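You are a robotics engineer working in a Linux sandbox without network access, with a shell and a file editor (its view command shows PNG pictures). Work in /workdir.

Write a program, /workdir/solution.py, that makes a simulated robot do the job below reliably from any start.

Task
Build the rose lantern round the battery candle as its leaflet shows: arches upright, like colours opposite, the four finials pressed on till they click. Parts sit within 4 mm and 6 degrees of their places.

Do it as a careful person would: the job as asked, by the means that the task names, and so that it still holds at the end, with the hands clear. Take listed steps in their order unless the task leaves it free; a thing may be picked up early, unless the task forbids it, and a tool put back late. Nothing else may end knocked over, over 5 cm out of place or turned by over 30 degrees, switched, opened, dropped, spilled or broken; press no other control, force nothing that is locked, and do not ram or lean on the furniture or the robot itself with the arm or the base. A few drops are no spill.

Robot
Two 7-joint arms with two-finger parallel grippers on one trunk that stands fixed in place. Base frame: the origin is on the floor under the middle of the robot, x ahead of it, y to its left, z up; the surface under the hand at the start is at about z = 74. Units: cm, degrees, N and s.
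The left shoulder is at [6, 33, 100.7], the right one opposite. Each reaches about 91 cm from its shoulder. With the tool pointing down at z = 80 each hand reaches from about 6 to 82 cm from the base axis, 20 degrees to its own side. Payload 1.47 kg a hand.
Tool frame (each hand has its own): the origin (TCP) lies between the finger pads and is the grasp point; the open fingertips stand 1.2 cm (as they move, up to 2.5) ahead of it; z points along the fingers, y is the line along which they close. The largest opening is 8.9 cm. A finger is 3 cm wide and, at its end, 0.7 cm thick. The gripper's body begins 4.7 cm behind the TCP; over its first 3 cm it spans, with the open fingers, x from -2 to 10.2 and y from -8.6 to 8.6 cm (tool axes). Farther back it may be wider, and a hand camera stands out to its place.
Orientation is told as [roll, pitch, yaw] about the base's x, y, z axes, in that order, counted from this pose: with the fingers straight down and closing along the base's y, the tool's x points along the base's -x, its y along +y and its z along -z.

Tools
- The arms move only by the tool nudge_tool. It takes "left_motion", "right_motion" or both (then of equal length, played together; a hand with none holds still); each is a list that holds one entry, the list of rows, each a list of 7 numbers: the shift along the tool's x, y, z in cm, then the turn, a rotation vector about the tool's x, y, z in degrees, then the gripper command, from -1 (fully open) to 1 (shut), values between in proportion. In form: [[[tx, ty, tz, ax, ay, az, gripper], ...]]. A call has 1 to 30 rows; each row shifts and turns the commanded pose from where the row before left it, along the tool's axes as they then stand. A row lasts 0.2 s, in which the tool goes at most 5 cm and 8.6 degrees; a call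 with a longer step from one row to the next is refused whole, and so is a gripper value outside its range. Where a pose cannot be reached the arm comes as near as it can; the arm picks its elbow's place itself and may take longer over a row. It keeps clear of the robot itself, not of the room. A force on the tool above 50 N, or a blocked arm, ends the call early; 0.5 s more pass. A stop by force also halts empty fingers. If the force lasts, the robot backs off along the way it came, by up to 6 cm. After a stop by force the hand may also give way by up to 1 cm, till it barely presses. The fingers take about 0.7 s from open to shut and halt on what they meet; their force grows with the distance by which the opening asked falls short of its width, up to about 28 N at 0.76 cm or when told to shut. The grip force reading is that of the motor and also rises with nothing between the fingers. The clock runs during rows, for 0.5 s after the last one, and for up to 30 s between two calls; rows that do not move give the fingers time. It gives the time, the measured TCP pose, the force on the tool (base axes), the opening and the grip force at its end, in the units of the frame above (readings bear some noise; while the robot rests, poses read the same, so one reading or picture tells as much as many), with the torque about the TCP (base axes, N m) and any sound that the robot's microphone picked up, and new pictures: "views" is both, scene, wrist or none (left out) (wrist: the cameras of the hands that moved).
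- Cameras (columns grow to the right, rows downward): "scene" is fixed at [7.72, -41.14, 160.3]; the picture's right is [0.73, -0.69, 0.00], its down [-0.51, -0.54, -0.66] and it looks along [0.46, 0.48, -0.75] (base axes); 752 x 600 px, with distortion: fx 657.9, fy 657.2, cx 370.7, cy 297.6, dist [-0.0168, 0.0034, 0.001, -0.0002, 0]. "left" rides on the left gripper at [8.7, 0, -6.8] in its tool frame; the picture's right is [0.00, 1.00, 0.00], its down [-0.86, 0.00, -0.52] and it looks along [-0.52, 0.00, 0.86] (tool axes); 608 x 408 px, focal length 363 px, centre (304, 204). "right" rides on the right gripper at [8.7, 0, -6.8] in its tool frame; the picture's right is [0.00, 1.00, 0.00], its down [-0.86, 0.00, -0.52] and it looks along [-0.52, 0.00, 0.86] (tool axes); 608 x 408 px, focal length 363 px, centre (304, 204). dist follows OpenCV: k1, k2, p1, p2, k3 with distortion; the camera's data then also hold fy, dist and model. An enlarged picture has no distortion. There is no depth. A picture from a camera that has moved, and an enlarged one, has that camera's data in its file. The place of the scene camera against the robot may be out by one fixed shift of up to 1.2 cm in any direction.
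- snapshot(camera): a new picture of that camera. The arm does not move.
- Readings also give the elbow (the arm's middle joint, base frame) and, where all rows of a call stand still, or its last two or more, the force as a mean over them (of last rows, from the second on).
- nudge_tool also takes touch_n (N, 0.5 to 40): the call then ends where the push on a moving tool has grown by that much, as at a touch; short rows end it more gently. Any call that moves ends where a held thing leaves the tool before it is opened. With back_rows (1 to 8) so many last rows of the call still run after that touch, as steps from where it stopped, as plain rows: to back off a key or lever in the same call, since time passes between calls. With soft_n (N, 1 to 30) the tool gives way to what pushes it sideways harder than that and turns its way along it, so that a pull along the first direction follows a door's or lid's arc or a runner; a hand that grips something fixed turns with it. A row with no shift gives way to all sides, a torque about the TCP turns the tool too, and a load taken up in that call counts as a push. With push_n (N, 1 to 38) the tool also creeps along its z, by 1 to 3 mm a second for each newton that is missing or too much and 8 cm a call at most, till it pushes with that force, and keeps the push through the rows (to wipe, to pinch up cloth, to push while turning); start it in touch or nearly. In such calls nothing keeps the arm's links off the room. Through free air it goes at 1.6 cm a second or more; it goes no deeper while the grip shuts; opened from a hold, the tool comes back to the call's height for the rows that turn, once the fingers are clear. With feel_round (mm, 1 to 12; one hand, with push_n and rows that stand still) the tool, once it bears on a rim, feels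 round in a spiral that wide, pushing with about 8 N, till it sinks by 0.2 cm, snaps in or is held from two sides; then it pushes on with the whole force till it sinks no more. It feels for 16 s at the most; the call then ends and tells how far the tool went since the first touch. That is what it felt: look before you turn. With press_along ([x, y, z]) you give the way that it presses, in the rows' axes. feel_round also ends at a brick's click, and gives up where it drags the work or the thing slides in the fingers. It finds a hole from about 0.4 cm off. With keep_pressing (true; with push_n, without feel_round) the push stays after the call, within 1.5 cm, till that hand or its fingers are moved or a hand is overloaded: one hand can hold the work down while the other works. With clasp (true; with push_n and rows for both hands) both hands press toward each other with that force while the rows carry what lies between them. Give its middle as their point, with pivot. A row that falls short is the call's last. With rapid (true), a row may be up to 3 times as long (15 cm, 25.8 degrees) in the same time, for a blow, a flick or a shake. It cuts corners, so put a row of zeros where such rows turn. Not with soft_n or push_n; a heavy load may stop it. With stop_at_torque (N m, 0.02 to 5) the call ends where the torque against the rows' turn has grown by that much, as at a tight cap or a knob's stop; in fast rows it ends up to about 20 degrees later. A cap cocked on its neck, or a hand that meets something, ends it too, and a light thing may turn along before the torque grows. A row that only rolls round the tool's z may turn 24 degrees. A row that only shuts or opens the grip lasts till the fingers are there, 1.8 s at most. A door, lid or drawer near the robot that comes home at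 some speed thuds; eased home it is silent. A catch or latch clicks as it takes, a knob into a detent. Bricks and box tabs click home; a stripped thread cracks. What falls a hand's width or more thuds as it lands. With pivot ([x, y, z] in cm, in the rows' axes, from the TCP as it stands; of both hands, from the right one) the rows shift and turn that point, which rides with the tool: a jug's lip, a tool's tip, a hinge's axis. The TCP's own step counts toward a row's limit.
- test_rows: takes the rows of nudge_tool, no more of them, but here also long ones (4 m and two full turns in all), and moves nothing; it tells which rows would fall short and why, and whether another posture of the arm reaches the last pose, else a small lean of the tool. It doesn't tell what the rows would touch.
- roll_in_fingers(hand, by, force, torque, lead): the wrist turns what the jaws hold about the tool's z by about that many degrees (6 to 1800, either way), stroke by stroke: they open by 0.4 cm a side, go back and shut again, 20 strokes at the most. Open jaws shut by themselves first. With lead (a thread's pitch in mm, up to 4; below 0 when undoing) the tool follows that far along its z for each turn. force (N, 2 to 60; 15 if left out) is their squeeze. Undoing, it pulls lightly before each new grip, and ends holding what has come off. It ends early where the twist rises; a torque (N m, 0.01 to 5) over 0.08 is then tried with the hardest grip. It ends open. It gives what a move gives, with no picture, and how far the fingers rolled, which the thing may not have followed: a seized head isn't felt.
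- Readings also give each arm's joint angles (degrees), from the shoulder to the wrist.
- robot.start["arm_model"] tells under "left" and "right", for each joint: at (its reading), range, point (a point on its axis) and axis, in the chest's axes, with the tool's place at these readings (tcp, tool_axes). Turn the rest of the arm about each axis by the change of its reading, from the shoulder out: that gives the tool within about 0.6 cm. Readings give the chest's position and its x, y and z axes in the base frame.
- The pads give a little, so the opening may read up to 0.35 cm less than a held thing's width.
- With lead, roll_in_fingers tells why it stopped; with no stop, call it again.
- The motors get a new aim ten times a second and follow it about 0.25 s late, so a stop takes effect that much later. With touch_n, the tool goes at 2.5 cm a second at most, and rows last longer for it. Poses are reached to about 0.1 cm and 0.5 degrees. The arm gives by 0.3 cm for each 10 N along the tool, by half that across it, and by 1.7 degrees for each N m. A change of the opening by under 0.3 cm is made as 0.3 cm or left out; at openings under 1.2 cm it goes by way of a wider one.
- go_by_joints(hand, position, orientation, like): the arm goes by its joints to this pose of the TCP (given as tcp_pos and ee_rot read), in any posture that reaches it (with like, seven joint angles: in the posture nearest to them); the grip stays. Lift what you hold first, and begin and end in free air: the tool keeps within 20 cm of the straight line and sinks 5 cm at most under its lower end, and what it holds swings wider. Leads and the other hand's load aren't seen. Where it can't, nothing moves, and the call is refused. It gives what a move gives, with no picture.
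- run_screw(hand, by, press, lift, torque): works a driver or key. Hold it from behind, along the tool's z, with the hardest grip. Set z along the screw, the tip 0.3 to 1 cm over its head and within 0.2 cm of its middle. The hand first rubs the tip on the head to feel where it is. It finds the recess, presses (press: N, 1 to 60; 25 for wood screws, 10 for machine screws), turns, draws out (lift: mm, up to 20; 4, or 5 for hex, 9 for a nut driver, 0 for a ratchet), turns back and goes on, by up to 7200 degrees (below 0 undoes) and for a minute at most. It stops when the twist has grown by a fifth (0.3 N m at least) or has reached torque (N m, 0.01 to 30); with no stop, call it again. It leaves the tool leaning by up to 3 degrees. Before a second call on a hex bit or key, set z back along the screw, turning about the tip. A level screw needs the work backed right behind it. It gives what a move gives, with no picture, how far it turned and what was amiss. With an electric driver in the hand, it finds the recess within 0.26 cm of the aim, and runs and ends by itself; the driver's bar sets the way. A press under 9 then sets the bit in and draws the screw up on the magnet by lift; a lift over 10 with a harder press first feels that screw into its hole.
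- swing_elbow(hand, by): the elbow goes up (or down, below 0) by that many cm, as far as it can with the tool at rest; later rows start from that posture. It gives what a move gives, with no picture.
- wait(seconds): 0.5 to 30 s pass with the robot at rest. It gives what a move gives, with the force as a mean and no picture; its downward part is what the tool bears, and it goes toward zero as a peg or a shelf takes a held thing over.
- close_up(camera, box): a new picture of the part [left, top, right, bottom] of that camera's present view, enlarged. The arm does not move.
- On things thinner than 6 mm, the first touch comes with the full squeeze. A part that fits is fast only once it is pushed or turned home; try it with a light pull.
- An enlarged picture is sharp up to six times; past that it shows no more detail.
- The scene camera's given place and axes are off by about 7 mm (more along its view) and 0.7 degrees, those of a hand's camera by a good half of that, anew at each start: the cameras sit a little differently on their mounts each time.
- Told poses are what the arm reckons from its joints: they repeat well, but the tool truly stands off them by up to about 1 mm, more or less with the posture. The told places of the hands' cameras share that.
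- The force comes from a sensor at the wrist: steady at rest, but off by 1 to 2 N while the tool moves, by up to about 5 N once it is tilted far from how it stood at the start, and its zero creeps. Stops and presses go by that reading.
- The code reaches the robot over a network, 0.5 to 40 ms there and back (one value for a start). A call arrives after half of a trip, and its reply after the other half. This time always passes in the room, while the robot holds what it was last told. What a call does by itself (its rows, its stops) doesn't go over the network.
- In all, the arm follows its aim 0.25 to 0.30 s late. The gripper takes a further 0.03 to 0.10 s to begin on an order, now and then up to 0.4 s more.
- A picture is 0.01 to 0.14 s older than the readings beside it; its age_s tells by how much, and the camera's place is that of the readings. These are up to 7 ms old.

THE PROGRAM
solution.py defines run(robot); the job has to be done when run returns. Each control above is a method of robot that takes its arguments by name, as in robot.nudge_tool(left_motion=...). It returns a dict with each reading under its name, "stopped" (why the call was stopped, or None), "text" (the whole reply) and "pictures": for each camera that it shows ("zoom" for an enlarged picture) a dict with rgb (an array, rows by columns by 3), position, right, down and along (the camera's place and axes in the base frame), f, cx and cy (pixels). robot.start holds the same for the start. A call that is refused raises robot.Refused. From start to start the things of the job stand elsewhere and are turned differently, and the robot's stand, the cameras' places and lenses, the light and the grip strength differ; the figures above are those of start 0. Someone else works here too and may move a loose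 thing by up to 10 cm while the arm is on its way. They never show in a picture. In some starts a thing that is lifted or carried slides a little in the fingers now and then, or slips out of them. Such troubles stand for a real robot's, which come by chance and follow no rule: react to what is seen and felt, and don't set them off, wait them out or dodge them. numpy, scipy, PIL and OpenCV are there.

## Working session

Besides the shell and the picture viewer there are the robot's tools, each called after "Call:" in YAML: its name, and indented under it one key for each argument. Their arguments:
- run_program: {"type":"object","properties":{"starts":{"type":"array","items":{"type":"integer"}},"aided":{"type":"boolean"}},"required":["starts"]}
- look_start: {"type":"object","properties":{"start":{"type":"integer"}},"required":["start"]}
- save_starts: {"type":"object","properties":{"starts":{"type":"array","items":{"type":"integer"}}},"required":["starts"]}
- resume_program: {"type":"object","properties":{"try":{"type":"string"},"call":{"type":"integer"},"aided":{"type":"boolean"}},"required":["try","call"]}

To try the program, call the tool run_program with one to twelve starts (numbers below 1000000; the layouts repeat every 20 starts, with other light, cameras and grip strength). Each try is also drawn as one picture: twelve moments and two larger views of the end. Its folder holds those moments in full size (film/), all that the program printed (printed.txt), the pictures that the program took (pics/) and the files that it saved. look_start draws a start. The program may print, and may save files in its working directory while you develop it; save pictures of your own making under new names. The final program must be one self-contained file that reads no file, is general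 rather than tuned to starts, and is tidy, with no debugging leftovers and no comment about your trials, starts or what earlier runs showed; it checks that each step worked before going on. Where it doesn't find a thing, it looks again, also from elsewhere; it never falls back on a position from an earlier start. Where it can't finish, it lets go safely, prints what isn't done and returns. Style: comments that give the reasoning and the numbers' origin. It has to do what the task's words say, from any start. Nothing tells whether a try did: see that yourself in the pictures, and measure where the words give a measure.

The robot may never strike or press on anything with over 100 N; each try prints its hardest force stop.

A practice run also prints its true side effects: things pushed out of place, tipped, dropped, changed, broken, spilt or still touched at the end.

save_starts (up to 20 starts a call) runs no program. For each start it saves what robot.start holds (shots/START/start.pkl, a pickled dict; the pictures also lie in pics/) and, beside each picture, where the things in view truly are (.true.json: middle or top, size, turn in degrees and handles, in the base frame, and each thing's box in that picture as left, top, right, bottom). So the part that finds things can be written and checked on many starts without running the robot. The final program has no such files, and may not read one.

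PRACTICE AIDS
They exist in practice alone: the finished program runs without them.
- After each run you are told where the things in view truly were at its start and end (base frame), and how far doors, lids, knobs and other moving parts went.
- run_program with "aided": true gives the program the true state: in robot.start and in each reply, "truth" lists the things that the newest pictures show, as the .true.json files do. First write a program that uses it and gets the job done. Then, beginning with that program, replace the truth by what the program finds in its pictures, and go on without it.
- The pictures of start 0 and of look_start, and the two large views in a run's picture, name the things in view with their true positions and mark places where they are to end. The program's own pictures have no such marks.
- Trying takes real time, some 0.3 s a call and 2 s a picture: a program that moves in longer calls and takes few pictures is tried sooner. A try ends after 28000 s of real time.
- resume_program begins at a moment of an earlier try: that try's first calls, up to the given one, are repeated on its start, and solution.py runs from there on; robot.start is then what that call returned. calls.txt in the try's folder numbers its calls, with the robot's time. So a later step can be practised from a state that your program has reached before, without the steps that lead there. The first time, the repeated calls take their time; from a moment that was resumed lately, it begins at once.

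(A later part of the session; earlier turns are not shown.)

```bash
cd /workdir && cat src/g_job.py
```

```text
# ---------------------------------------------------------------- handling

PIN = POST_LONG - POST_SHOULDER
# How far over its seat a part meets the opening that it has to find, and from how high it is lined up.
MOUTH = {CANDLE: RECESS_DEEP, POST: SOCKET_DEEP, RED: SHOULDER, GREEN: SHOULDER, CROWN: PIN, FINIAL: PIN - CROWN_THICK}
HOVER = {shape: mouth + (PIN + 0.4 if shape in PANELS else 0.9) for shape, mouth in MOUTH.items()}


class Handler(Cell):
    """The single moves: looking closely, taking, setting in, setting down, pressing and dragging."""

    def send(self, tools, cost_for, opening):
        """Sends the hand that has it easier to the best of these poses; gives the hand and that pose's index."""
        costs = {hand: cost_for(hand) for hand in self.hands}
        hand = min(costs, key=lambda hand: costs[hand].min())
        hand.other.rest()
        hand.grip(opening)
        return hand, hand.travel_to_best(tools, costs[hand])

    def close_views(self, part):
        """Close pictures of a part and 2 cm round it, each from another side."""
        spot, boxes = part.middle, [box for other in self.parts(part) for box in other.boxes()]
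        points = np.vstack([part.corners() + by for by in circle(2, 90)])
        away = 4 + np.linalg.norm(points - spot, axis=1).max()
        turns = list(itertools.product(range(0, 360, 30), (0, 15, 30, 45), (0, 7)))
        tools = [Pose(spot - (away + more) * R[:, 2] - 1.5 * R[:, 0], R)
                 for yaw, tilt, more in turns for R in [tool_axes(yaw, tilt)]]
        eyes = np.array([tool.at(CAMERA_AT) for tool in tools])
        wish = np.array([abs(tilt - 20) / 30 + more / 5 + 5 * hidden(eye, part.corners(), boxes).mean()
                         for (_, tilt, more), eye in zip(turns, eyes)])
        efforts = {hand: effort(hand, tools, hand_balls(FULL_OPEN) + [0, 0, 0, 1.5], 0, self.obstacles())
                   for hand in self.hands}
        for _ in range(3):
            hand, best = self.send(tools, lambda hand: efforts[hand] + wish, FULL_OPEN)
            yield hand.look(points)
            efforts[hand.other] += 2
            wish += 0.2 * np.maximum(40 - np.degrees(np.arccos(np.clip(unit(eyes - spot) @ unit(eyes[best] - spot), -1, 1))), 0)

    def examine(self, part):
        """Finds out just how a part lies. For a finial on a level floor one picture is enough."""
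        rough, spot, views = part.pose, part.middle, []
        for view in self.close_views(part):
            views.append(view)
            if part.shape is FINIAL and len(views) == 1:
                part.pose = finial_pose(view, spot, self.floor_at(spot, spot[2] - 1)) or rough
                if part.pose is not rough and fit(views, [self.resting(part)], self.parts(), reach=0.3)[part] > 0.5:
                    part.sure = True
                    return
        self.loose.remove(part)
        if flat_distance(spot, self.plinth.pose.p) < 9:
            self.verified(views, self.lantern_freedom(), 0.8)
        found = self.find_stray(views, part.shape, spot, [rough])
        self.loose.append(part)
        if not found:
            raise Trouble(f"the {part.name} isn't where it was seen")
        part.pose, part.sure = found.pose, True

    @staticmethod
    def way_back(part, grip):
        """How far the hand has to back off for its fingertips to clear the part."""
        return max(finger_tip(grip.opening) - grip.pose.inverse().at(part.shape.corners())[:, 2].min() + 1.3, 4)

    def pick(self, hand, part, pose, grip):
        """Looks once more from just short of the part, takes it and lifts it clear (of the rack's 1.4 cm slots, too)."""
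        part.pose, back = pose, self.way_back(part, grip)
        hand.other.rest()
        hand.grip(grip.opening)
        for _ in range(3):
            before = levelled(part.pose) @ grip.pose
            hand.travel(backed_off(before, back))
            if fit([hand.look(part.corners())], [self.resting(part)], self.parts())[part] < 0.5:
                part.sure = False
                hand.shunned.append((before, 0.7))    # if it is still there, this view doesn't show it well
                raise Trouble(f"the {part.name} isn't where it was seen")
            tool = levelled(part.pose) @ grip.pose
            if np.linalg.norm(tool.p - before.p) < 0.5 and angle_of(tool.R.T @ before.R) < 6:
                break
        flat = grip.by_edges and bool(self.level_pose(part))
        start, end = backed_off(tool, back - 1), backed_off(tool, 0.8 * flat)
        touched = hand.follow(between(hand.aim, start, 0.4) + between(start, end, 0.4), touch_n=7)
        if touched and np.linalg.norm(hand.pose.p - tool.p) > 0.45:
            hand.go(backed_off(tool, back))
            hand.shunned.append((tool, 0.7))
            raise NoWay(f"the fingers met something on their way to the {part.name}")
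        if flat and not touched:    # 2 mm edges are only caught with the fingertips right on the floor
            hand.go(backed_off(tool, -0.6), 0.06, touch_n=3)
        trace(hand, tool)
        hand.grip(0)
        trace(hand, tool)
        taken = hand.pose
        if max(grip.width - 0.4, 0.08) < hand.opening < grip.width + 0.3:
            self.loose.remove(part)
            hand.load, hand.held = part, grip
            hand.hold = Pose((taken.inverse() @ tool).p * [1, 0, 1]) @ grip.pose.inverse()
            lifted = [tool.moved(up * Z) for up in np.arange(2.6, 14, 0.5)]
            free = clearance(carried(part.shape.balls_at(hand.hold), lifted), self.obstacles()) > 0.8
            if not hand.go(lifted[free.argmax()], 0.5, touch_n=12):
                return
            hand.go(taken, 0.5, touch_n=12)    # it is caught on something
            hand.load = None
            self.loose.append(part)
        part.sure = False
        hand.shunned.append((tool, 0.7))
        hand.grip(grip.opening)
        hand.go(backed_off(tool, back))
        raise Trouble(f"the fingers didn't get the {part.name}")

    def release(self, hand):
        part = hand.load
        part.pose, part.sure, hand.load = hand.pose @ hand.hold, False, None
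        self.loose.append(part)
        hand.grip(hand.held.opening)
        hand.go(backed_off(hand.aim, self.way_back(part, hand.held)), 1.0)

    def set_down(self, hand, targets, extra=0.0):
        """Puts the held part on the easiest of these places."""
        tools = [target @ hand.hold.inverse() for target in targets]
        cost = effort(hand, tools, hand.held.balls, 3, self.obstacles()) + extra
        goal = tools[hand.travel_to_best([tool.moved(3 * Z) for tool in tools], cost)]
        if not hand.go(goal.moved(0.8 * Z), 0.3, touch_n=5):
            hand.go(goal.moved(-0.4 * Z), 0.06, touch_n=3)
        trace(hand, goal)
        self.release(hand)

    @staticmethod
    def in_hand(hand, play, slid):
        """The pads fix a part across them; along them it may have turned, or slid down."""
        across, shape = hand.pose.R[:, 1], hand.load.shape
        hand.load.pose = (hand.pose @ hand.hold).moved(slid * (across[2] * across - Z))
        firm = shape in RACKED and hand.held in STANDING_GRIPS[shape]    # flat faces on the whole pads
        along = 0.3 * play + 0.15 * (shape in PANELS)    # a panel was only seen edge-on before the grip
        return Freedom([hand.load], [along, 0.04, 0.3 * play], [0.3 if firm else 1, 4 * play, 0.4], hand.pose @ Pose(Z))

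    def observe(self, hand, points):
        """Brings the other hand's camera to where it sees the held part from the side."""
        other, across, target = hand.other, hand.pose.R[:, 1], points.mean(0)
        best = 1.0 if hand.load.shape in RACKED else 0.7    # the fingers hide a small part from straight across
        tools, costs = [], []
        for bearing, slope, away in itertools.product(range(0, 360, 15), (38, 50, 60), (25, 32, 40)):
            R = tool_axes(bearing + 180, slope - 69)    # the target shows 10 degrees above the picture's middle
            eye = target + away * turn(Z, bearing) @ turn(Y, -slope) @ X
            facing = abs(turn(Z, bearing)[:, 0] @ across)
            if facing > 0.4:
                tools.append(Pose(eye - R @ CAMERA_AT, R))
                costs.append(4 * abs(best - facing) + slope / 30 + away / 15)
        cost = effort(other, tools, other.balls() + [0, 0, 0, 1.6], 1, self.obstacles()) + costs
        cost[other.gap_to_other(tools, other.arm.solve(tools)[0]) < 6] = np.inf
        with contextlib.suppress(NoWay):
            other.travel_to_best(tools, cost)
            return True
        return False

    def measure(self, hand, views):
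        """Fits the held part and the lantern together; true if the part has slid, which has to fit clearly better."""
        part, start, fits = hand.load, self.plinth.pose, []
        for play, slid in ((0.2, 0), (1, 0), (1, 0.8), (1, 1.6), (1, 2.4)):
            self.plinth.pose = start
            for view in views:
                view.slack[:] = 0
            lantern = self.lantern_freedom()
            shares = fit(views, [lantern, self.in_hand(hand, play, slid)], self.loose, slack=[0.04, 0.15][:len(views)])
            fits.append((shares[part] + shares[lantern] - 0.1 * play - 0.03 * slid, shares[lantern], shares[part],
                         part.pose, self.plinth.pose))
            if shares[part] > 0.85:
                break
        best = max(fits, key=lambda entry: entry[0])
        _, built, held, pose, plinth = best
        self.put_lantern(start)
        if built < 0.45:
            raise Trouble("the lantern isn't where it was seen")
        if held < 0.3:
            raise Trouble(f"the {part.name} can't be made out in the fingers")
        hand.hold, self.plinth.pose = hand.pose.inverse() @ pose, plinth
        return best is not fits[0]

    def line_up(self, hand, seat, watch):
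        """Measures the held part against the lantern in the same pictures and corrects, till they agree.

        From the hand's own camera a slide along the line of sight doesn't show; where that matters, the other one watches.
        """
        part, shape, watched = hand.load, hand.load.shape, None
        mouth = np.vstack([CORNERS * 1.25, CORNERS * 1.25 + PIN * Z]) + (seat.p[2] + MOUTH[shape]) * Z
        for _ in range(5):
            part.pose = hand.pose @ hand.hold
            points = np.vstack([part.corners(), self.plinth.pose.at(mouth)])
            if watch and watched is None:
                watched = self.observe(hand, points)
            watch = self.measure(hand, [h.look(points) for h in (hand, hand.other)[:1 + bool(watched)]])
            if watch and watched is None:
                continue
            goal = self.plinth.pose @ seat @ hand.hold.inverse()
            over = goal.moved(HOVER[shape] * Z)
            if np.linalg.norm(over.p - hand.pose.p) < 0.3 and angle_of(over.R.T @ hand.pose.R) < 1:
                break
            hand.go(over, 0.5, touch_n=8)
        return goal

    @staticmethod
    def lower(hand, goal, mouth):
        """Lowers the part till it touches, slowly where it may; gives its height over the goal."""
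        entry = goal.moved((mouth - 0.5) * Z)
        with contextlib.suppress(NoWay):
            if not hand.go(goal.moved((mouth + 0.5) * Z), 0.3, touch_n=6):
                hand.go(entry, 0.07, touch_n=5)
            # Fits are finer than the arm moves. A part that sits up on a chamfer is led round under 4 N till it slips in.
            for radius in (0.12, 0.2, 0.3):
                if 0.25 < hand.pose.p[2] - entry.p[2] < 0.8:
                    trace(hand, goal)
                    hand.bear([entry, *(entry.moved(by) for by in circle(radius, 30)), entry.moved(radius * X), entry])
            if hand.pose.p[2] < entry.p[2] + 0.25 and (mouth < 2 or not hand.go(goal.moved(0.4 * Z), 0.3, touch_n=7)):
                hand.go(goal.moved(-0.65 * Z), 0.08, touch_n=5)
        trace(hand, goal)
        return hand.pose.p[2] - goal.p[2]

    def mount(self, hand, meant=None):
        """Sets the held part into an open place, into the meant one if it can."""
        part, shape, short, seats = hand.load, hand.load.shape, hand.held.short, self.seats(hand.load)
        tools = [self.plinth.pose @ seat @ hand.hold.inverse() for seat in seats]
        unmeant = [20 * (meant is not None and flat_distance(seat.p, meant.p) > 1) for seat in seats]
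        # The first look is from 2 cm higher if that is in reach: the part may have slid down in the fingers.
        rises = (HOVER[shape] + 2, HOVER[shape])
        cost = np.hstack([effort(hand, [tool.moved(short * Z) for tool in tools], hand.held.balls, rise - short,
                                 self.obstacles()) + unmeant - 2 * rise for rise in rises])
        hand.other.rest()
        seat = seats[hand.travel_to_best([tool.moved(rise * Z) for rise in rises for tool in tools], cost) % len(seats)]
        clicks, awkward = self.clicks, shape in (*PANELS, CROWN) or hand.held not in STANDING_GRIPS[shape]
        for attempt in range(3):
            goal = self.line_up(hand, seat, awkward or attempt > 0)
            if self.lower(hand, goal.moved(short * Z), MOUTH[shape] - short) < (0.7 if shape is FINIAL else 0.3):
                break
            hand.go(goal.moved(HOVER[shape] * Z), 0.5)
        else:
            raise Trouble(f"the {part.name} doesn't go in")
        if shape is FINIAL:
            hand.press()
        self.release(hand)
        # One more picture. If that leaves a doubt, or a finial hasn't clicked, the part gets a close look next.
        part.pose = self.plinth.pose @ seat
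        view = hand.look(np.vstack([self.plinth.corners(), part.corners()]))
        share = fit([view], [self.lantern_freedom(), Freedom([part], [0.1] * 3, [1, 1, 1.5])], self.loose)[part]
        if self.clicks > clicks if shape is FINIAL else share > 0.5 and self.seat_of(part):
            self.count_in(part, seat)

    def count_in(self, part, seat):
        self.loose.remove(part)
        self.mounted[part] = seat

    def touch_top(self, part, spots, then=0 * Z):
        """Sets shut fingertips on the handiest of these spots on a part, such that they can move on by so much."""
        turns = [(spot, tilt, tool_axes(yaw, tilt)) for spot in spots for tilt in (0, 15, 30) for yaw in range(0, 360, 45)]
        tools = [Pose(spot + (0.5 + tilt / 40) * Z - finger_tip(0) * R[:, 2], R) for spot, tilt, R in turns]
        wish = np.array([tilt / 15 + flat_distance(spot, part.middle) / 3 for spot, tilt, _ in turns])
        balls = Grip(None, 0, 0, 0).balls
        hand, best = self.send([tool.moved(1.2 * Z) for tool in tools], lambda hand: wish
                               + effort(hand, tools, balls, 2, self.obstacles())
                               + effort(hand, [tool.moved(then) for tool in tools], balls, 2, self.obstacles(part)), 0)
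        if not hand.go(tools[best].moved(-1.9 * Z), 0.08, touch_n=4):
            hand.go(tools[best].moved(2 * Z))
            raise Trouble(f"the {part.name} isn't where it was seen")
        return hand

    def press_top(self, part):
        """Presses on a finial with the fingertips: its sides may be too smooth for the pads to drive it home."""
        hand = self.touch_top(part, [part.pose.at(FINIAL_LONG * Z)])
        hand.press()
        hand.shift(3 * Z, 0.5)

    def drag(self, part):
        """With 5 N on top of a part that no grip fits, draws it 4 cm toward where there is room and reach."""
        body, around = part.shape.balls_at(part.pose), self.obstacles(part)

        def room(way):
            course = carried(body, [Pose(share * way) for share in (0, 0.25, 0.5, 1)])
            gaps = np.array([clearance(course, [box]) for box in around])
            pushed = np.maximum(np.minimum(gaps[:, :1], 0.5) - gaps, 0)    # nothing else is to be moved along
            return (np.minimum(gaps, 2.5) - 10 * pushed).sum() - 0.15 * flat_distance(part.middle + way, [46, 0, 0])

        way = max(circle(4, 15), key=room)
        hand = self.touch_top(part, [ball[:3] + ball[3] * Z for ball in body[::len(body) // 10 + 1]], way)
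        start = hand.aim.moved(-0.5 * Z)
        hand.shunned.append((start, 2))    # should it fail, another spot or slant may do better
        trace(hand, Pose(part.middle))
        hand.bear(between(hand.aim, start, 0.2) + between(start, start.moved(way), 0.3))
        trace(hand, start)
        hand.shift(3 * Z, 0.5)
        part.pose, part.sure = part.pose.moved(0.7 * way), False


# ---------------------------------------------------------------- the job

PATIENCE = 12    # attempts at one part


class Builder(Handler):
    """Decides what is done next."""
    errand, origin, tries = None, None, 0    # of the part in hand: what is to be done with it, and where it came from
    silent = 0                               # finials that were pressed without a click

    def to_do(self):
        return [shape for shape, count in KIT.items() for _ in range(count - sum(p.shape is shape for p in self.mounted))]

    def ways(self, part, grips, targets, rise):
        """For each target, the easiest way to bring the part there: its cost, and (hand, part, pose, grip)."""
        poses, boxes, takes = alike(part.shape, part.pose), self.obstacles(part), []
        for hand in self.hands:
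            costs = np.array([effort(hand, [levelled(pose) @ grip.pose for pose in poses], grip.balls, 3.5, boxes)
                              + grip.cost for grip in grips])
            takes += [(costs[i].min(), (hand, part, poses[costs[i].argmin()], grips[i]))
                      for i in costs.min(1).argsort()[:8] if np.isfinite(costs[i].min())]
        costs = np.array([np.full(len(targets), np.inf)] + [
            cost + self.effort_at(hand, grip, targets, rise, boxes) for cost, (hand, _, _, grip) in takes])
        return costs.min(0), [takes[i - 1][1] if i else None for i in costs.argmin(0)]

    @staticmethod
    def effort_at(hand, grip, targets, rise, boxes):
        tools = [(target @ grip.pose).moved(grip.short * stands(target) * Z) for target in targets]
        return effort(hand, tools, grip.balls, max(rise - grip.short, 3), boxes)

    def choose(self, shape, parts):
        """Which part goes next, how and where to, so that those after it can reach their places too."""
        places = self.open_places(shape)
        targets = [self.plinth.pose @ seat for slot in places for seat in alike(shape, slot)]
        table = {}
        for part in parts:
            costs, how = self.ways(part, STANDING_GRIPS[shape], targets, HOVER[shape])
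            for slot, seats in zip(places, np.arange(len(targets)).reshape(len(places), -1)):
                best = seats[costs[seats].argmin()]
                table[part, slot] = min(costs[best], 100), how[best]
        plans = [list(zip(parts, order)) for order in itertools.permutations(places, len(parts))]
        plans = [plan for plan in plans if opposite([*plan, *self.mounted.items()])]
        plan = min(plans, key=lambda plan: sum(table[pair][0] for pair in plan))
        part, slot = min((pair for pair in plan if pair[0].shape is shape), key=lambda pair: table[pair][0])
        return table[part, slot][1], slot

    def carry(self, how, errand):
        self.errand, self.origin, self.tries = errand, how[2], 0
        self.pick(*how)
        errand(how[0])

    def free_spots(self, part):
        """Bare places for the part on the table before the robot, the roomiest first, each in twelve turns."""
        size = np.linalg.norm(part.corners() - part.middle, axis=1).max()
        room = ndimage.distance_transform_edt(self.bare > 0.6) * CELL - size
        near = (np.abs(GROUND[..., 0] - 45) < 11) & (np.abs(GROUND[..., 1]) < 34) & (room > 1)
        spots = GROUND[near][::5] + TABLE * Z
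        gap = clearance(np.c_[spots + Z, np.full(len(spots), size)][:, None], self.obstacles(part)[2:])
        room = np.minimum(room[near][::5], gap)
        merit, chosen = np.where(room > 1, np.minimum(room, 7) - flat_distance(spots, [46, 0, 0]) / 15, -np.inf), []
        while len(chosen) < 6 and np.isfinite(merit).any():
            chosen.append(spots[merit.argmax()])
            merit[flat_distance(spots, chosen[-1]) < 7] = -np.inf
        if not chosen:
            raise Trouble("there is no room on the table")
        return [upright(p, yaw) for p in chosen for yaw in range(0, 360, 30)]

    def put_aside(self, hand):
        """Puts the held part back or, failing that, on the table: flat if the grip allows, else just as it hangs."""
        part = hand.load
        part.pose = hand.pose @ hand.hold
        spots, hanging = self.free_spots(part), part.pose.moved(-np.r_[part.middle[:2], part.corners()[:, 2].min()])
        laid = [lying(part.shape, spot) for spot in spots if part.shape is not CROWN]
        hand.shunned.append((levelled(self.origin) @ hand.held.pose, 0.7))
        self.set_down(hand, [self.origin, *laid, *(spot @ hanging for spot in spots)],
                      np.repeat([0, 15, 30], [1, len(laid), len(spots)]))

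    def bring_on(self, part):
        """Takes a part that may lie anyhow one move nearer to its place.

        Posts and panels are raised straight into their places, candle and finials first stood on the table. Where
        the hand can't get at a part's top end, it is laid down elsewhere; where no grip fits, it is dragged clear.
        """
        shape, boxes = part.shape, self.obstacles(part)
        if shape in ROUND and not stands(part.pose):
            grips, targets, rise = RAISING_GRIPS[shape], self.free_spots(part), 3
            errand = functools.partial(self.set_down, targets=targets)
        else:
            grips = STANDING_GRIPS[shape] + RAISING_GRIPS[shape] * (shape in RACKED and lean(part.pose) > 6)
            targets, rise, errand = [self.plinth.pose @ seat for seat in self.seats(part)], HOVER[shape], self.mount
        costs, how = self.ways(part, grips, targets, rise)
        if costs.min() > 7 and shape is not CROWN and lean(part.pose) > (35 if shape in ROUND else 6):
            laid = [lying(shape, spot) for spot in self.free_spots(part)]
            later = np.min([self.effort_at(hand, grip, laid, 5, boxes) + self.effort_at(hand, grip, targets, rise, boxes).min()
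                            + grip.cost for hand in self.hands for grip in RAISING_GRIPS[shape]], 0)
            carrying, carry_how = self.ways(part, CARRYING_GRIPS[shape], laid, 3)
            if (carrying + later).min() + 2 < costs.min():    # worth a second grip
                costs, how, errand = carrying + later, carry_how, functools.partial(self.set_down, targets=laid, extra=later)
        if np.isfinite(costs.min()):
            self.carry(how[costs.argmin()], errand)
        else:
            self.drag(part)

    def fetch(self, part):
        """Brings a finial, or a part that has strayed, into its place; it may also have fallen in by itself."""
        for _ in range(6):
            if not part.sure:
                self.examine(part)
            seat = self.seat_of(part)
            if not seat:
                self.bring_on(part)
            else:
                clicks, part.pose = self.clicks, self.plinth.pose @ seat
                if part.shape is FINIAL:
                    self.press_top(part)
                    self.silent += self.clicks == clicks
                self.count_in(part, seat)
            if part in self.mounted:
                return
        raise Trouble(f"the {part.name} can't be brought to its place")

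    def add(self, shape, attempt):
        for hand in self.hands:
            if hand.load:    # its errand was cut short; if that keeps failing, another grip may do better
                self.tries += 1
                return self.errand(hand) if self.tries < 4 else self.put_aside(hand)
        own = sorted((part for part in self.loose if part.shape is shape), key=lambda part: part.pose.p[0])
        if not own:
            raise Trouble(f"no {NAMES[shape]} is to be seen")
        # Strays go first, while most places are open, and from the lantern before anything else is set in there.
        odd = [part for part in own if shape is FINIAL or not part.sure or lean(part.pose) > 6]
        odd = [part for part in odd if flat_distance(part.middle, self.plinth.pose.p) < 9] or odd
        if odd:
            return self.fetch(odd[attempt // 3 % len(odd)])
        how, slot = self.choose(shape, [part for part in self.loose if PLACES[part.shape] is PLACES[shape] and part.sure])
        if not how:
            raise Trouble(f"no {NAMES[shape]} can be reached")
        return self.carry(how, functools.partial(self.mount, meant=slot))

    def get_clear(self):
        """Things may have moved: a hand that stands among them goes straight up as far as it can, then aside."""
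        for hand in sorted(self.hands, key=lambda hand: hand.sign * hand.aim.p[1]):
            poses = between(hand.aim, hand.aim.at_height(max(hand.aim.p[2], 102)), 0.5)
            poses = poses[:np.r_[hand.arm.solve(poses)[1], np.inf].argmax()]
            with contextlib.suppress(NoWay):
                hand.follow(poses if hand.aim.p[2] < 100 else [], touch_n=15)
        for hand in sorted(self.hands, key=lambda hand: -hand.sign * hand.aim.p[1]):
            hand.rest()

    def survey(self, round_):
        """Looks the table over. With a part in hand only the lantern matters, and one camera has to do."""
        if round_:
            self.get_clear()
        else:
            self.begin()
        views = self.look_round(round_)
        self.find_plinth(views)
        if any(hand.load for hand in self.hands):
            return
        doubtful = self.find_loose(views)
        for hand in self.hands:
            if not hand.calibrated:
                self.calibrate(hand)
                doubtful = self.find_loose(views)
        self.bare = level_map(views, "teal", [TABLE])
        for shape in KIT:
            guesses = [part.pose for part in doubtful if part.shape is shape]
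            while self.missing(shape) and (part := self.find_stray(views, shape, None, guesses)):
                self.loose.append(part)

    def build(self):
        """Adds part after part. After a setback the table is looked over anew, unless nothing can have moved."""
        rounds, attempt, stale = itertools.count(), 0, True
        while (left := self.to_do()) and attempt < PATIENCE:
            try:
                if stale:
                    self.survey(next(rounds))
                    stale = False
                self.add(left[0], attempt)
            except Trouble as trouble:
                stale = stale or not isinstance(trouble, NoWay) or attempt % 3 == 2
                print(f"{'Looking again' if stale else 'Trying another way'}: {trouble}.")
            attempt += 1
            if self.to_do() != left:
                attempt = 0
                for hand in self.hands:
                    hand.shunned = []

    def finish(self):
        """Puts back what is still held, takes the hands away and tells how things stand."""
        for hand in self.hands:
            with contextlib.suppress(Trouble):
                if hand.load:
                    self.put_aside(hand)
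        with contextlib.suppress(Trouble):
            self.get_clear()
        left = [NAMES[shape] for shape in self.to_do()] + ["a finial's click"] * self.silent
        print("Not done: " + ", ".join(left) + "." if left else "Done: the lantern is built.")


def run(robot):
    builder = Builder(robot)
    builder.build()
    builder.finish()
```

```bash
cd /workdir && cat src/d_vision.py
```

```text
# ---------------------------------------------------------------- seeing

def first_hit(eye, points, boxes):
    """Where the way from the eye (0) to each point (1) first meets a box. Boxes shrink a hair to show their faces."""
    result = np.full(len(points), np.inf)
    for pose, half in boxes:
        start, way = (eye - pose.p) @ pose.R, (points - eye) @ pose.R + 1e-9
        a, b = (0.02 - half - start) / way, (half - 0.02 - start) / way
        enter, leave = np.minimum(a, b).max(1), np.maximum(a, b).min(1)
        result = np.where((enter < leave) & (leave > 0), np.minimum(result, enter), result)
    return result


def hidden(eye, points, boxes):
    return first_hit(eye, points, boxes) < 1


class View:
    """A picture of a hand's camera."""

    def __init__(self, picture, hand, hands):
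        u, _, v = np.linalg.svd(np.stack([picture["right"], picture["down"], picture["along"]], 1))
        self.told, self.hand = Pose(picture["position"], u @ v), hand
        self.f, self.centre = picture["f"], np.array([picture["cx"], picture["cy"]]) - 0.5
        self.rgb = picture["rgb"].astype(np.float32)
        self.size = np.array(self.rgb.shape[1::-1])
        self.slack = np.zeros(6)    # what the arm stands off its reading in this posture
        self.hands = [(h.pose @ box, half) for h in hands for box, half in hand_boxes(h.opening, h is not hand)]
        self.masks = {}

    @property
    def camera(self):
        off = self.hand.mount + self.slack
        return self.told @ Pose(off[:3], from_rotvec(off[3:]))

    def pixels(self, points):
        seen = self.camera.inverse().at(points)
        return self.centre + self.f * seen[..., :2] / np.maximum(seen[..., 2:], 0.1)

    def on_level(self, pixels, z):
        """Where the rays of these pixels meet that height."""
        camera, flat = self.camera, (np.asarray(pixels) - self.centre) / self.f
        rays = np.concatenate([flat, np.ones_like(flat[..., :1])], -1) @ camera.R.T
        return camera.p + rays * (z - camera.p[2]) / np.minimum(rays[..., 2:], -0.01)

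    def shows(self, points, boxes=()):
        uv = self.pixels(points)
        return (uv > 3).all(1) & (uv < self.size - 4).all(1) & ~hidden(self.camera.p, points, [*self.hands, *boxes])

    def mask(self, colour):
        """1 where the picture has that colour. Bounds lie midway between the kit's measured hues and saturations."""
        if not self.masks:
            balanced = cv2.GaussianBlur(self.rgb, (0, 0), 0.8) * self.hand.balance.astype(np.float32)
            hue, sat, value = cv2.split(cv2.cvtColor(balanced, cv2.COLOR_RGB2HSV))
            r, g, b = cv2.split(balanced / np.maximum(value, 1)[..., None])
            hue = wrap(hue)
            grid = np.stack(np.meshgrid(*(np.arange(2, n, 4) for n in self.size)), -1)
            free = ~hidden(self.camera.p, self.on_level(grid, TABLE).reshape(-1, 3), self.hands)
            free = cv2.erode(free.reshape(grid.shape[:2]).astype(np.uint8), np.ones((3, 3)))
            self.masks = {name: mask.astype(np.float32) for name, mask in dict(
                free=cv2.resize(free, tuple(self.size), interpolation=cv2.INTER_NEAREST),
                teal=(r - b < -0.05) & (g - b > -0.07) & (sat < 0.22) & (value > 85),
                dark=(value < 102) & (sat < 0.25),
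                pale=(value > 112) & (sat < 0.24) & (r - b > -0.06) & (np.abs(r - g - 0.027) < 0.083),
                wax=(value > 55) & (sat < 0.26) & (r - b > -0.01) & (r - g < 0.16),    # pale, but also in shade
                white=(value > 115) & (sat < 0.24) & (r - b > -0.03) & (r - g < 0.11),
                cream=(value > 100) & (sat < 0.26) & (r - b > 0.04) & (r - g < 0.11),
                pink=(np.abs(hue + 12) < 18) & (sat > 0.13) & (sat < 0.42) & (value > 70),
                wood=(np.abs(hue - 35) < 12) & (sat > 0.22) & (sat < 0.62) & (value > 40),
                gold=(np.abs(hue - 43) < 9) & (sat > 0.47) & (value > 45),
                brass=(np.abs(hue - 42) < 16) & (sat > 0.12) & (value > 30),    # gold, but also in glare and shade
                red=(np.abs(hue + 9) < 14) & (sat > 0.45),
                green=(np.abs(hue - 150) < 22) & (sat > 0.27) & (value < 130)).items()}
        return self.masks[colour]


def sample(image, pixels):
    return cv2.remap(image, pixels.astype(np.float32), None, cv2.INTER_LINEAR)


class Freedom:
    """Parts that move as one in a fit, by about so many cm and degrees along and about a frame's axes."""

    def __init__(self, parts, shift, swing, frame=None):
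        self.parts, self.frame = parts, frame or parts[0].pose
        self.sigma = np.r_[shift, np.radians(swing)]
        self.moved = np.zeros(6)

    def move(self, by):
        frame = self.frame @ Pose(by[:3], from_rotvec(by[3:]))
        for part in self.parts:
            part.pose = frame @ self.frame.inverse() @ part.pose
        self.frame, self.moved = frame, self.moved + by


def any_way(part, play):
    """Freedom for all of a part's corners to move by about so many cm."""
    half = np.ptp(part.shape.corners(), axis=0) / 2
    swing = np.degrees(play / np.maximum(np.roll(half, 1), np.roll(half, 2)))
    return Freedom([part], [play] * 3, swing * [1, 1, 0.01 if part.shape in ROUND else 1], Pose(part.middle, part.pose.R))


class Edges:
    """A part's edges in one view: the contrast along short lines across them, and how poses would shift them."""
    STEPS = np.arange(-24, 25)
    SPAN = 18    # steps that make up the reach

    def __init__(self, view, part, freedom, boxes, reach):
        camera, frame = view.camera, freedom.frame
        edges = part.shape.edges(part.pose.inverse().at(camera.p))
        points, ways = part.pose.at(edges[:, :3]), edges[:, 3:] @ part.pose.R.T
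        racked = part.shape in RACKED and lean(part.pose) < 6    # then its foot may be hidden in a slot
        shown = view.shows(points, boxes) & (points[:, 2] > racked * (TABLE + RACK_TOP)) \
            & (np.abs((unit(points - camera.p) * ways).sum(1)) < 0.99)
        points, ways, self.part, self.count = points[shown], ways[shown], part, shown.sum()
        if not self.count:
            return
        self.at, seen = view.pixels(points), camera.inverse().at(points)
        along = unit(view.pixels(points + 0.01 * ways) - self.at)
        self.across = along[:, ::-1] * [1, -1]
        self.scale = view.f / np.median(seen[:, 2])    # pixels per cm
        self.step = max(reach * self.scale, 2.2) / self.SPAN
        lines = self.at[:, None] + self.step * self.STEPS[:, None] * self.across[:, None]
        image = cv2.GaussianBlur(view.rgb, (0, 0), max(0.6 * self.step, 0.4))
        profile = np.mean([sample(image, lines + k * max(self.step, 1) * along[:, None]) for k in range(-2, 3)], 0)
        width = max(0.6 / self.step, 1.0)
        slope = ndimage.gaussian_filter1d(profile, width, axis=1, order=1, mode="nearest")
        self.contrast = np.linalg.norm(slope, axis=2) * width * 2.5    # about the height of a sharp step
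        # An edge counts only with the part's colour beside it, and a faint one nearly as much as a strong one.
        own = ndimage.maximum_filter1d(sample(view.mask(part.shape.colour), lines + 0), 2 * int(3 * width) + 1)
        self.merit = (0.25 + 0.75 * own) * self.contrast / (self.contrast + 10)
        self.merit *= ((lines > 1) & (lines < view.size - 2)).all(2)
        pull = np.c_[self.across, -(self.across * seen[:, :2]).sum(1) / seen[:, 2]] * view.f / seen[:, 2:]
        self.by_camera = -np.c_[pull, np.cross(seen, pull)]
        pull = pull @ camera.R.T @ frame.R
        self.by_part = np.c_[pull, np.cross(frame.inverse().at(points), pull)]

    def score(self, moves, of_camera):
        shifts = moves @ (self.by_camera if of_camera else self.by_part).T
        k = np.clip(np.rint(shifts / self.step), self.STEPS[0], self.STEPS[-1]).astype(int)
        return self.merit[np.arange(self.count), k - self.STEPS[0]].sum(1)

    def nearest(self):
        """How many pixels each edge lies off the model, and that edge's merit."""
        c, rows = self.contrast, np.arange(self.count)
        peaks = self.merit[:, 1:-1] * (c[:, 1:-1] >= c[:, :-2]) * (c[:, 1:-1] > c[:, 2:])
        k = (peaks * np.exp(-(self.STEPS[1:-1] / self.SPAN) ** 2)).argmax(1) + 1
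        a, b, d = c[rows, k - 1], c[rows, k], c[rows, k + 1]
        fine = np.clip(0.5 * (a - d) / np.minimum(a - 2 * b + d, -1e-6), -1, 1)
        return (self.STEPS[k] + fine) * self.step, peaks[rows, k - 1]


def search(edges, so_far, sigma, breadth, of_camera=False):
    """The small move that lays the most of these edges on the pictures': random tries, ever closer round the best."""
    chance, best, spread = np.random.default_rng(0), np.zeros(6), sigma * breadth
    for _ in range(5 if edges else 0):
        moves = np.vstack([best, best + spread * chance.standard_normal((700, 6))])
        merit = sum(e.score(moves, of_camera) for e in edges) / sum(e.count for e in edges)
        best = moves[(merit - 0.004 * (((so_far + moves) / sigma) ** 2).sum(1)).argmax()]
        spread = spread * 0.55
    return best


def fit(views, freedoms, others=(), reach=0.8, slack=0.03, calibrate=False):
    """Moves the parts till their edges lie on those in the pictures; gives the share of edges found, by part and freedom.

    A search within the reach (cm) finds the right edges, then robust least squares settles on them.
    slack is how far each camera may stand off its reading; with calibrate its mount is fitted too.
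    """
    parts = [part for freedom in freedoms for part in freedom.parts]
    slack = np.outer(np.broadcast_to(slack, len(views)), [1, 1, 1, 1 / 35, 1 / 35, 1 / 35])    # 35 cm: a usual lever

    def measure(chosen, within, seen=views):
        boxes = [box for part in {*parts, *others} for box in part.boxes(solid=True)]
        found = [(i, j, Edges(view, part, freedom, boxes, within)) for i, view in enumerate(seen)
                 for j, freedom in enumerate(chosen) for part in freedom.parts]
        return [entry for entry in found if entry[2].count]

    # A view with much slack is first laid onto what the others show.
    firm = [view for view, play in zip(views, slack) if play[0] < 0.1]
    for seen, within in [(firm, reach)] * (len(firm) < len(views)) + [(views, reach), (views, reach / 2.5)]:
        for freedom in freedoms:
            edges = [entry[2] for entry in measure([freedom], within, seen)]
            freedom.move(search(edges, freedom.moved, freedom.sigma, within / reach))
        for view, play in zip(views, slack):
            if view not in firm:
                edges = [entry[2] for entry in measure(freedoms, within, [view])]
                view.slack += search(edges, view.slack, play, within / reach, of_camera=True)

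    mount = [0.4] * 3 + [0.008] * 3 if calibrate else [1e-6] * 6    # the mount's stated error
    sigma = np.concatenate([*(freedom.sigma for freedom in freedoms), *slack, mount])
    for within in (0.3, 0.2, 0.12, 0.07) if calibrate else (0.14, 0.08, 0.06):
        entries = measure(freedoms, within)
        if not entries:
            return dict.fromkeys((*parts, *freedoms), 0.0)
        rows = []
        for i, j, e in entries:
            J = np.zeros((e.count, len(sigma) // 6, 6))
            J[:, j], J[:, len(freedoms) + i], J[:, -1] = e.by_part, e.by_camera, e.by_camera
            off, merit = e.nearest()
            merit = merit * min(np.sqrt(40 / e.count), 1)    # the points of one part err together
            rows.append(np.c_[J.reshape(e.count, -1), off, merit, np.full(e.count, e.step * e.SPAN)])
        rows = np.vstack(rows)
        J, (off, merit, span) = rows[:, :-3], rows[:, -3:].T
        so_far = np.concatenate([f.moved for f in freedoms] + [v.slack for v in views] + [views[0].hand.mount * calibrate])
        change = np.zeros(len(sigma))
        for tolerance in (0.8, 0.5, 0.35, 0.25):
            weight = (merit / (0.2 * span) / (1 + ((off - J @ change) / (tolerance * span)) ** 2)) ** 2 / 2
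            change = np.linalg.solve(J.T @ (J * weight[:, None]) + np.diag(sigma ** -2.0),
                                     J.T @ (weight * off) - so_far / sigma ** 2)
        change = change.reshape(-1, 6)
        for freedom, by in zip(freedoms, change):
            freedom.move(by)
        for view, by in zip(views, change[len(freedoms):]):
            view.slack += by
        views[0].hand.mount += change[-1]

    tally = {key: np.array([0.0, 4.0]) for key in (*parts, *freedoms)}    # what hardly shows gets a low share
    for _, j, e in measure(freedoms, 0.1):
        off, merit = e.nearest()
        for key in (e.part, freedoms[j]):
            tally[key] += ((np.abs(off) < 0.6 + 0.035 * e.scale) & (merit > 0.3)).sum(), e.count
    return {key: found / count for key, (found, count) in tally.items()}


# ---------------------------------------------------------------- finding

CELL = 0.25    # the maps' grain
UNSEEN = [(Pose([60, 0, TABLE]), np.array([42, 120, 17.0])),    # what may stand on the table,
          (Pose([95, 0, TABLE]), np.array([15, 120, 28.0]))]    # and along its back
GROUND = np.stack(np.meshgrid(np.arange(20, 96, CELL), np.arange(-62, 52, CELL), [0.0], indexing="ij"), -1)[:, :, 0]


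def map_index(points):
    """Column and row in a map."""
    return (points - GROUND[0, 0])[..., 1::-1] / CELL


def level_map(views, colour, heights):
    """For each spot over the table, the share of the looks at these heights that show the colour."""
    hits, looks = 0, 1e-3
    for view, z in itertools.product(views, heights):
        uv = view.pixels(GROUND + z * Z)
        hits = hits + sample(view.mask(colour) * view.mask("free"), uv)
        looks = looks + sample(view.mask("free"), uv)
    return (hits / looks).astype(np.float32)


def mean_at(level, offsets):
    """The map's mean over these offsets from each spot."""
    k = np.rint(np.asarray(offsets)[:, :2] / CELL).astype(int)
    half = np.abs(k).max()
    kernel = np.zeros((2 * half + 1,) * 2, np.float32)
    np.add.at(kernel, tuple((k + half).T), 1 / len(k))
    return cv2.filter2D(level, -1, kernel, borderType=cv2.BORDER_CONSTANT)


def best_spots(scores, yaws, least, apart, z):
    """Upright poses at the peaks of score maps (one for each yaw), the best first."""
    scores = np.array(scores)
    top, poses = scores.max(0), []
    while top.max() > least and len(poses) < 12:
        # The middle of the peak's plateau.
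        i = np.unravel_index(top.argmax(), top.shape)
        p = GROUND[(top > top[i] - 0.03) & (flat_distance(GROUND, GROUND[i]) < 1.2)].mean(0)
        poses.append(upright(p + z * Z, yaws[scores[:, i[0], i[1]].argmax()]))
        top[flat_distance(GROUND, p) < apart] = 0
    return poses


def find_squares(views, z, half, window):
    """Dark squares whose top is at that height, with a window, without one, or either (None)."""
    dark, yaws = level_map(views, "dark", [z]), np.arange(0, 90, 5)
    side = np.c_[np.ones(9), np.linspace(-1, 1, 9), np.zeros(9)]
    rims = [np.vstack([side @ turn(Z, yaw + a).T for a in (0, 90, 180, 270)]) for yaw in yaws]
    middle = mean_at(dark, circle(2.6))
    odd = 0 if window is None else 0.6 * (middle if window else 1 - middle)
    return best_spots([mean_at(dark, rim * (half - 0.5)) - 0.7 * mean_at(dark, rim * (half + 0.7)) - odd
                       for rim in rims], yaws, 0.35, 9, z)


def find_crowns(views):
    return [pose.moved(-CROWN_THICK * Z) for pose in find_squares(views, TABLE + RAIL_TOP + CROWN_THICK, 6, True)]


def find_candles(views):
    z = TABLE + TRAY_FLOOR
    pale = level_map(views, "pale", [z + CANDLE_BODY - 0.3])
    return best_spots([mean_at(pale, circle(1.4)) - 1.5 * mean_at(pale, circle(2.8))], [0], 0.4, 4, z)


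def find_posts(views):
    z = TABLE + RACK_FLOOR
    wood = level_map(views, "wood", z + np.array([3, 5, 7, 9, 11])) - 0.3 * level_map(views, "wood", [z + 15])
    return best_spots([mean_at(wood, circle(0.4)) - mean_at(wood, circle(2.6))], [0], 0.4, 3.5, z)


def find_panels(views, colour):
    """The plain rim of a panel: its top and, lower down, its two sides."""
    z, yaws = TABLE + RACK_FLOOR, np.arange(0, 180, 4)
    top, sides = level_map(views, colour, [z + PANEL_HIGH - 0.5]), level_map(views, colour, z + np.array([4, 6, 8]))
    top = 0.6 * top - 0.3 * level_map(views, colour, [z + PANEL_HIGH + 2])
    ways = [turn(Z, yaw)[:, 0] for yaw in yaws]
    return best_spots([mean_at(top, np.outer(np.linspace(-3.6, 3.6, 15), way))
                       + 0.4 * mean_at(sides, np.outer([-3.6, 3.6], way)) for way in ways], yaws, 0.33, 6, z)


def find_finials(views):
    """Only their places: which way they point takes a closer look."""
    gold = level_map(views, "gold", [TABLE + 1.1])
    return best_spots([mean_at(gold, circle(0.45)) - 0.8 * mean_at(gold, circle(1.9))], [0], 0.45, 1.6, TABLE)


def find_patches(views, colour, z, but=()):
    """The map's spots [n, 3] of each patch of that colour that is bigger than a hand, outside those boxes."""
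    level = level_map(views, colour, [z]) > 0.3
    for pose, half in but:
        level &= (np.abs(pose.inverse().at(GROUND)) > half)[..., :2].any(-1)
    level = cv2.morphologyEx(level.astype(np.uint8), cv2.MORPH_OPEN, np.ones((3, 3)))
    labels, count = ndimage.label(cv2.morphologyEx(level, cv2.MORPH_CLOSE, np.ones((5, 5))))
    return [spots for spots in (GROUND[labels == i + 1] for i in range(count)) if len(spots) * CELL ** 2 > 45]


def keep_to_table(views):
    """Blanks what lies beyond the table's edges: the floor has the posts' colour."""
    table = np.zeros(GROUND.shape[:2], np.float32)
    spots = np.vstack([GROUND[0, :1], *find_patches(views, "teal", TABLE)])
    cv2.fillConvexPoly(table, cv2.convexHull(map_index(spots[1:] if len(spots) > 1 else spots).astype(np.int32)), 1)
    for view in views:
        pixels = np.stack(np.meshgrid(*map(np.arange, view.size)), -1)
        view.mask("free")[:] *= sample(table, map_index(view.on_level(pixels, TABLE)))


def box_round(spots, high):
    (x, y), size, yaw = cv2.minAreaRect(spots[:, :2].astype(np.float32))
    return upright([x, y, TABLE + high / 2], yaw), np.r_[size, high] / 2


def leaflet_box(spots):
    """The leaflet's board is 42 cm wide and 30 long, and leans back by about 30 degrees from the patch's near side."""
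    hull = cv2.convexHull(spots[:, :2].astype(np.float32), clockwise=False)[:, 0]
    hull = cv2.approxPolyDP(hull[:, None], 0.8, True)[:, 0]
    a, b = max(zip(hull, np.roll(hull, -1, 0)), key=lambda side: side[0][1] - side[1][1] - side[0][0])
    foot, half = upright(np.r_[a, TABLE], heading(a - b) - 90), np.array([3, 22, 16])
    along = foot.inverse().at(spots)
    along = along[along[:, 0] < 6, 1]
    return foot @ Pose(0 * Z, turn(Y, 26)) @ Pose([half[0], (along.min() + along.max()) / 2, half[2]]), half


def find_scenery(views, rack_at):
    """Boxes for what stands about (leaflet, rack, shirts, the tray's rim), and for the rack's and tray's floors."""
    boxes, floors = [], []
    for spots in find_patches(views, "pink", TABLE + RAIL_TOP):
        pose, half = box_round(spots, RAIL_TOP)
        if np.abs(half[:2] - 12).max() < 2.5:    # the tray is 25 by 23 cm
            floors.append(box_round(spots, TRAY_FLOOR))
            for axis, s in itertools.product((X, Y), (-1, 1)):
                boxes.append((pose @ Pose(s * axis * (half - 0.3)), half * (1 - axis) + 0.3 * axis))
    shirts = [box_round(spots, 6.5) for spots in find_patches(views, "cream", TABLE + 0.5, floors)
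              if flat_distance(spots.mean(0), rack_at) > 20 and spots[:, 0].min() < 66]
    white = find_patches(views, "white", TABLE + 0.5, floors + shirts)
    boards = [leaflet_box(spots) for spots in white if spots[:, 0].min() > 60 and np.ptp(spots[:, 1]) > 28]
    rack = [spots for spots in white if flat_distance(spots.mean(0), rack_at) < 15]    # the panels' shade may split it
    if rack:
        boxes.append(box_round(np.vstack(rack), RACK_TOP - TOUCHABLE))
        floors += [box_round(np.vstack(rack), high) for high in (RACK_FLOOR, RACK_TOP)]
    return boxes + shirts + (boards or UNSEEN[1:]), floors


def finial_pose(view, near, floor):
    """The finial nearest to that spot, standing or lying, whichever outline covers its gold best; or None."""
    scale = view.f / np.linalg.norm(near - view.camera.p)
    grain = min(16 / scale, 1)    # 16 px a cm are enough here
    gold = cv2.resize(view.mask("gold") * view.mask("free"), None, fx=grain, fy=grain, interpolation=cv2.INTER_AREA)
    gold = ndimage.binary_fill_holes(cv2.morphologyEx(gold, cv2.MORPH_CLOSE, np.ones((5, 5))) > 0.5)
    labels, count = ndimage.label(gold)
    blobs = [(np.argwhere(labels == i + 1)[:, ::-1].mean(0), labels == i + 1) for i in range(count)]
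    blobs = [(view.on_level((at + 0.5) / grain - 0.5, floor + 0.9), at, blob) for at, blob in blobs
             if blob.sum() > 1.2 * (scale * grain) ** 2]
    if not blobs:
        return None
    spot, at, blob = min(blobs, key=lambda entry: flat_distance(entry[0], near))
    rings = np.array([circle(r) + z * Z for r, z in FINIAL.lathes[0]])
    best = (0.7, None)
    for pose in [upright(spot - 0.9 * Z)] + [lying(FINIAL, upright(spot - 0.9 * Z, yaw)) for yaw in range(0, 360, 10)]:
        for _ in range(2):    # the second time with the outline's middle on the blob's
            outline, uv = np.zeros(blob.shape, np.uint8), (view.pixels(pose.at(rings)) + 0.5) * grain - 0.5
            for pair in np.concatenate([uv[:-1], uv[1:]], 1):
                cv2.fillConvexPoly(outline, cv2.convexHull(np.rint(16 * pair).astype(np.int32)), 1, cv2.LINE_8, 4)
            middle = np.argwhere(outline)[:, ::-1].mean(0) if outline.any() else at
            pose = pose.moved(spot - view.on_level((middle + 0.5) / grain - 0.5, spot[2]))
        overlap = (blob & (outline > 0)).sum() / (blob | (outline > 0)).sum()
        best = max(best, (overlap, pose), key=lambda entry: entry[0])
    return best[1]


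class Evidence:
    """What the pictures say about a stray part's pose: colour that no known thing accounts for speaks for it."""
    GRAIN = 2    # pixels

    def __init__(self, views, shape, known, scenery):
        self.shape, self.views, self.maps = shape, views, []
        solids = [box for part in known for box in part.boxes(solid=True)] + scenery
        self.support = np.full(GROUND.shape[:2], TABLE, np.float32)    # how high the things reach that it could rest on
        for pose, half in sorted(solids, key=lambda box: box[0].p[2] + box[1][2]):
            outline = cv2.convexHull(map_index(pose.at(SIGNS * (half + 1))).astype(np.int32))
            cv2.fillConvexPoly(self.support, outline, pose.p[2] + half[2])
        for view in views:
            size = tuple(view.size // self.GRAIN)
            flat = (self.GRAIN * np.stack(np.meshgrid(*map(np.arange, size)), -1) + 0.5 - view.centre) / view.f
            rays = view.camera.at(np.c_[flat.reshape(-1, 2), np.ones(np.prod(size))])

            def depth(boxes):
                return np.minimum(first_hit(view.camera.p, rays, boxes), 99).reshape(size[::-1]).astype(np.float32)

            maps = {"depth": depth(solids + view.hands)}
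            for colour, _, _ in shape.spots:
                # Known parts of that colour, printed things and the robot may show it too.
                alike_ = [box for part in known for box in part.boxes() if colour in LOOKS[part.shape]]
                alike_ += [box for box in scenery if box[1][2] > 3 or colour == "pale"] + view.hands
                known_ = depth([(pose, half + 0.2) for pose, half in alike_]) < 99
                mask, free = (cv2.resize(view.mask(c), size, interpolation=cv2.INTER_AREA) for c in (colour, "free"))
                maps[colour] = ((2 * mask - 1 - mask * known_) * free).astype(np.float32)
            self.maps.append(maps)

    def at(self, points, colour, blur):
        """From -1 (not that colour) to 1, over all views; hidden points count as 0. blur is in cm."""
        total, seen = 0, 0.7
        for view, maps in zip(self.views, self.maps):
            local = view.camera.inverse().at(points).astype(np.float32)
            uv = (view.centre - 0.5 + view.f * local[..., :2] / np.maximum(local[..., 2:], 0.1)) / self.GRAIN
            image = cv2.GaussianBlur(maps[colour], (0, 0), blur * view.f / self.GRAIN / (view.camera.p[2] - TABLE))
            shown = sample(maps["depth"], uv) > local[..., 2] - 0.5
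            total, seen = total + shown * sample(image, uv), seen + shown
        return total / seen

    def score(self, p, R, blur):
        """How well each pose's colours agree, less what it sinks into the table or floats in the air."""
        total, weights, air = 0, 0, np.inf
        for colour, weight, spots in self.shape.spots:
            points = spots @ R.transpose(0, 2, 1) + p[:, None]
            total = total + (weight * self.at(points, colour, blur) - 3 * np.maximum(TABLE - points[..., 2], 0)).sum(1)
            weights += abs(weight) * len(spots)
            air = np.minimum(air, (points[..., 2] - sample(self.support, map_index(points))).min(1))
        return total / weights - 0.15 * np.clip(air - 0.8, 0, 10)

    def poses(self, near=None, reach=9):
        """Likely poses: many random ones through spots of its colour, each climbing on its own while the worst drop out."""
        chance, (colour, _, spots) = np.random.default_rng(0), self.shape.spots[0]
        space = GROUND[::2, ::2].reshape(-1, 3) + (TABLE + np.r_[0.3:4:0.7, 4.5:16:1.2])[:, None, None] * Z
        space = space[:, slice(None) if near is None else flat_distance(space[0], near) < reach]
        hull = np.hstack([self.at(layer, colour, 0.15) for layer in np.array_split(space, 4, axis=1)])
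        seeds = space[hull > max(0.6 * hull.max(), 0.2)]
        if not len(seeds):
            return []
        n, middle = 6000, spots.mean(0)
        # Mostly it rests on one of its faces.
        R = Rotation.from_euler("zyz", chance.integers(0, 4, (n, 3)) * 90 + chance.uniform(0, 90, (n, 3)) * [0, 0, 1],
                                degrees=True).as_matrix()
        R = from_rotvec(chance.normal(0, 1, (n, 3)) * chance.choice([0, 0.15, 0.6], (n, 1))) @ R
        p = chance.choice(seeds, n) - (R @ chance.choice(spots, n)[..., None])[..., 0]
        best = np.argsort(-self.score(p, R, 0.4))[:90]
        p, R, size = p[best], R[best], np.linalg.norm(spots - middle, axis=1).max()
        for step in np.geomspace(0.9, 0.07, 22):
            moves = chance.normal(0, step, (len(p), 30, 6))
            moves[:, 0] = 0
            turned = from_rotvec(moves[..., 3:].reshape(-1, 3) / size).reshape(len(p), -1, 3, 3) @ R[:, None]
            if 0.15 < step < 0.4:    # end for end, since the ends differ but little
                turned[:, 1:3] = R[:, None] @ [turn(X, 180), turn(Y, 180)]
                moves[:, 1:3] = 0
            moved = (p + R @ middle)[:, None] + moves[..., :3] - turned @ middle
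            score = self.score(moved.reshape(-1, 3), turned.reshape(-1, 3, 3), max(step / 2, 0.1)).reshape(len(p), -1)
            kept = np.argsort(-score.max(1))[:max(int(0.9 * len(p)), 12)]
            p, R = moved[kept, score.argmax(1)[kept]], turned[kept, score.argmax(1)[kept]]
        return [Pose(*pose) for pose in zip(p, R)]

    def merit(self, pose):
        return self.score(pose.p[None], pose.R[None], 0.1)[0]

    def likeliest(self, poses):
        """The best three that differ and, since its ends differ but little in colour, the best one end for end."""
        kept, top = [], 2 * self.shape.middle
        for pose in sorted(poses, key=lambda pose: -self.merit(pose)):
            if all(np.linalg.norm(pose.at([0 * Z, top]) - other.at([0 * Z, top]), axis=1).max() > 0.6 for other in kept):
                kept.append(pose)
        return kept[:3] + [pose @ Pose(top, turn(X, 180)) for pose in kept[:1] if self.shape is not CROWN]
```

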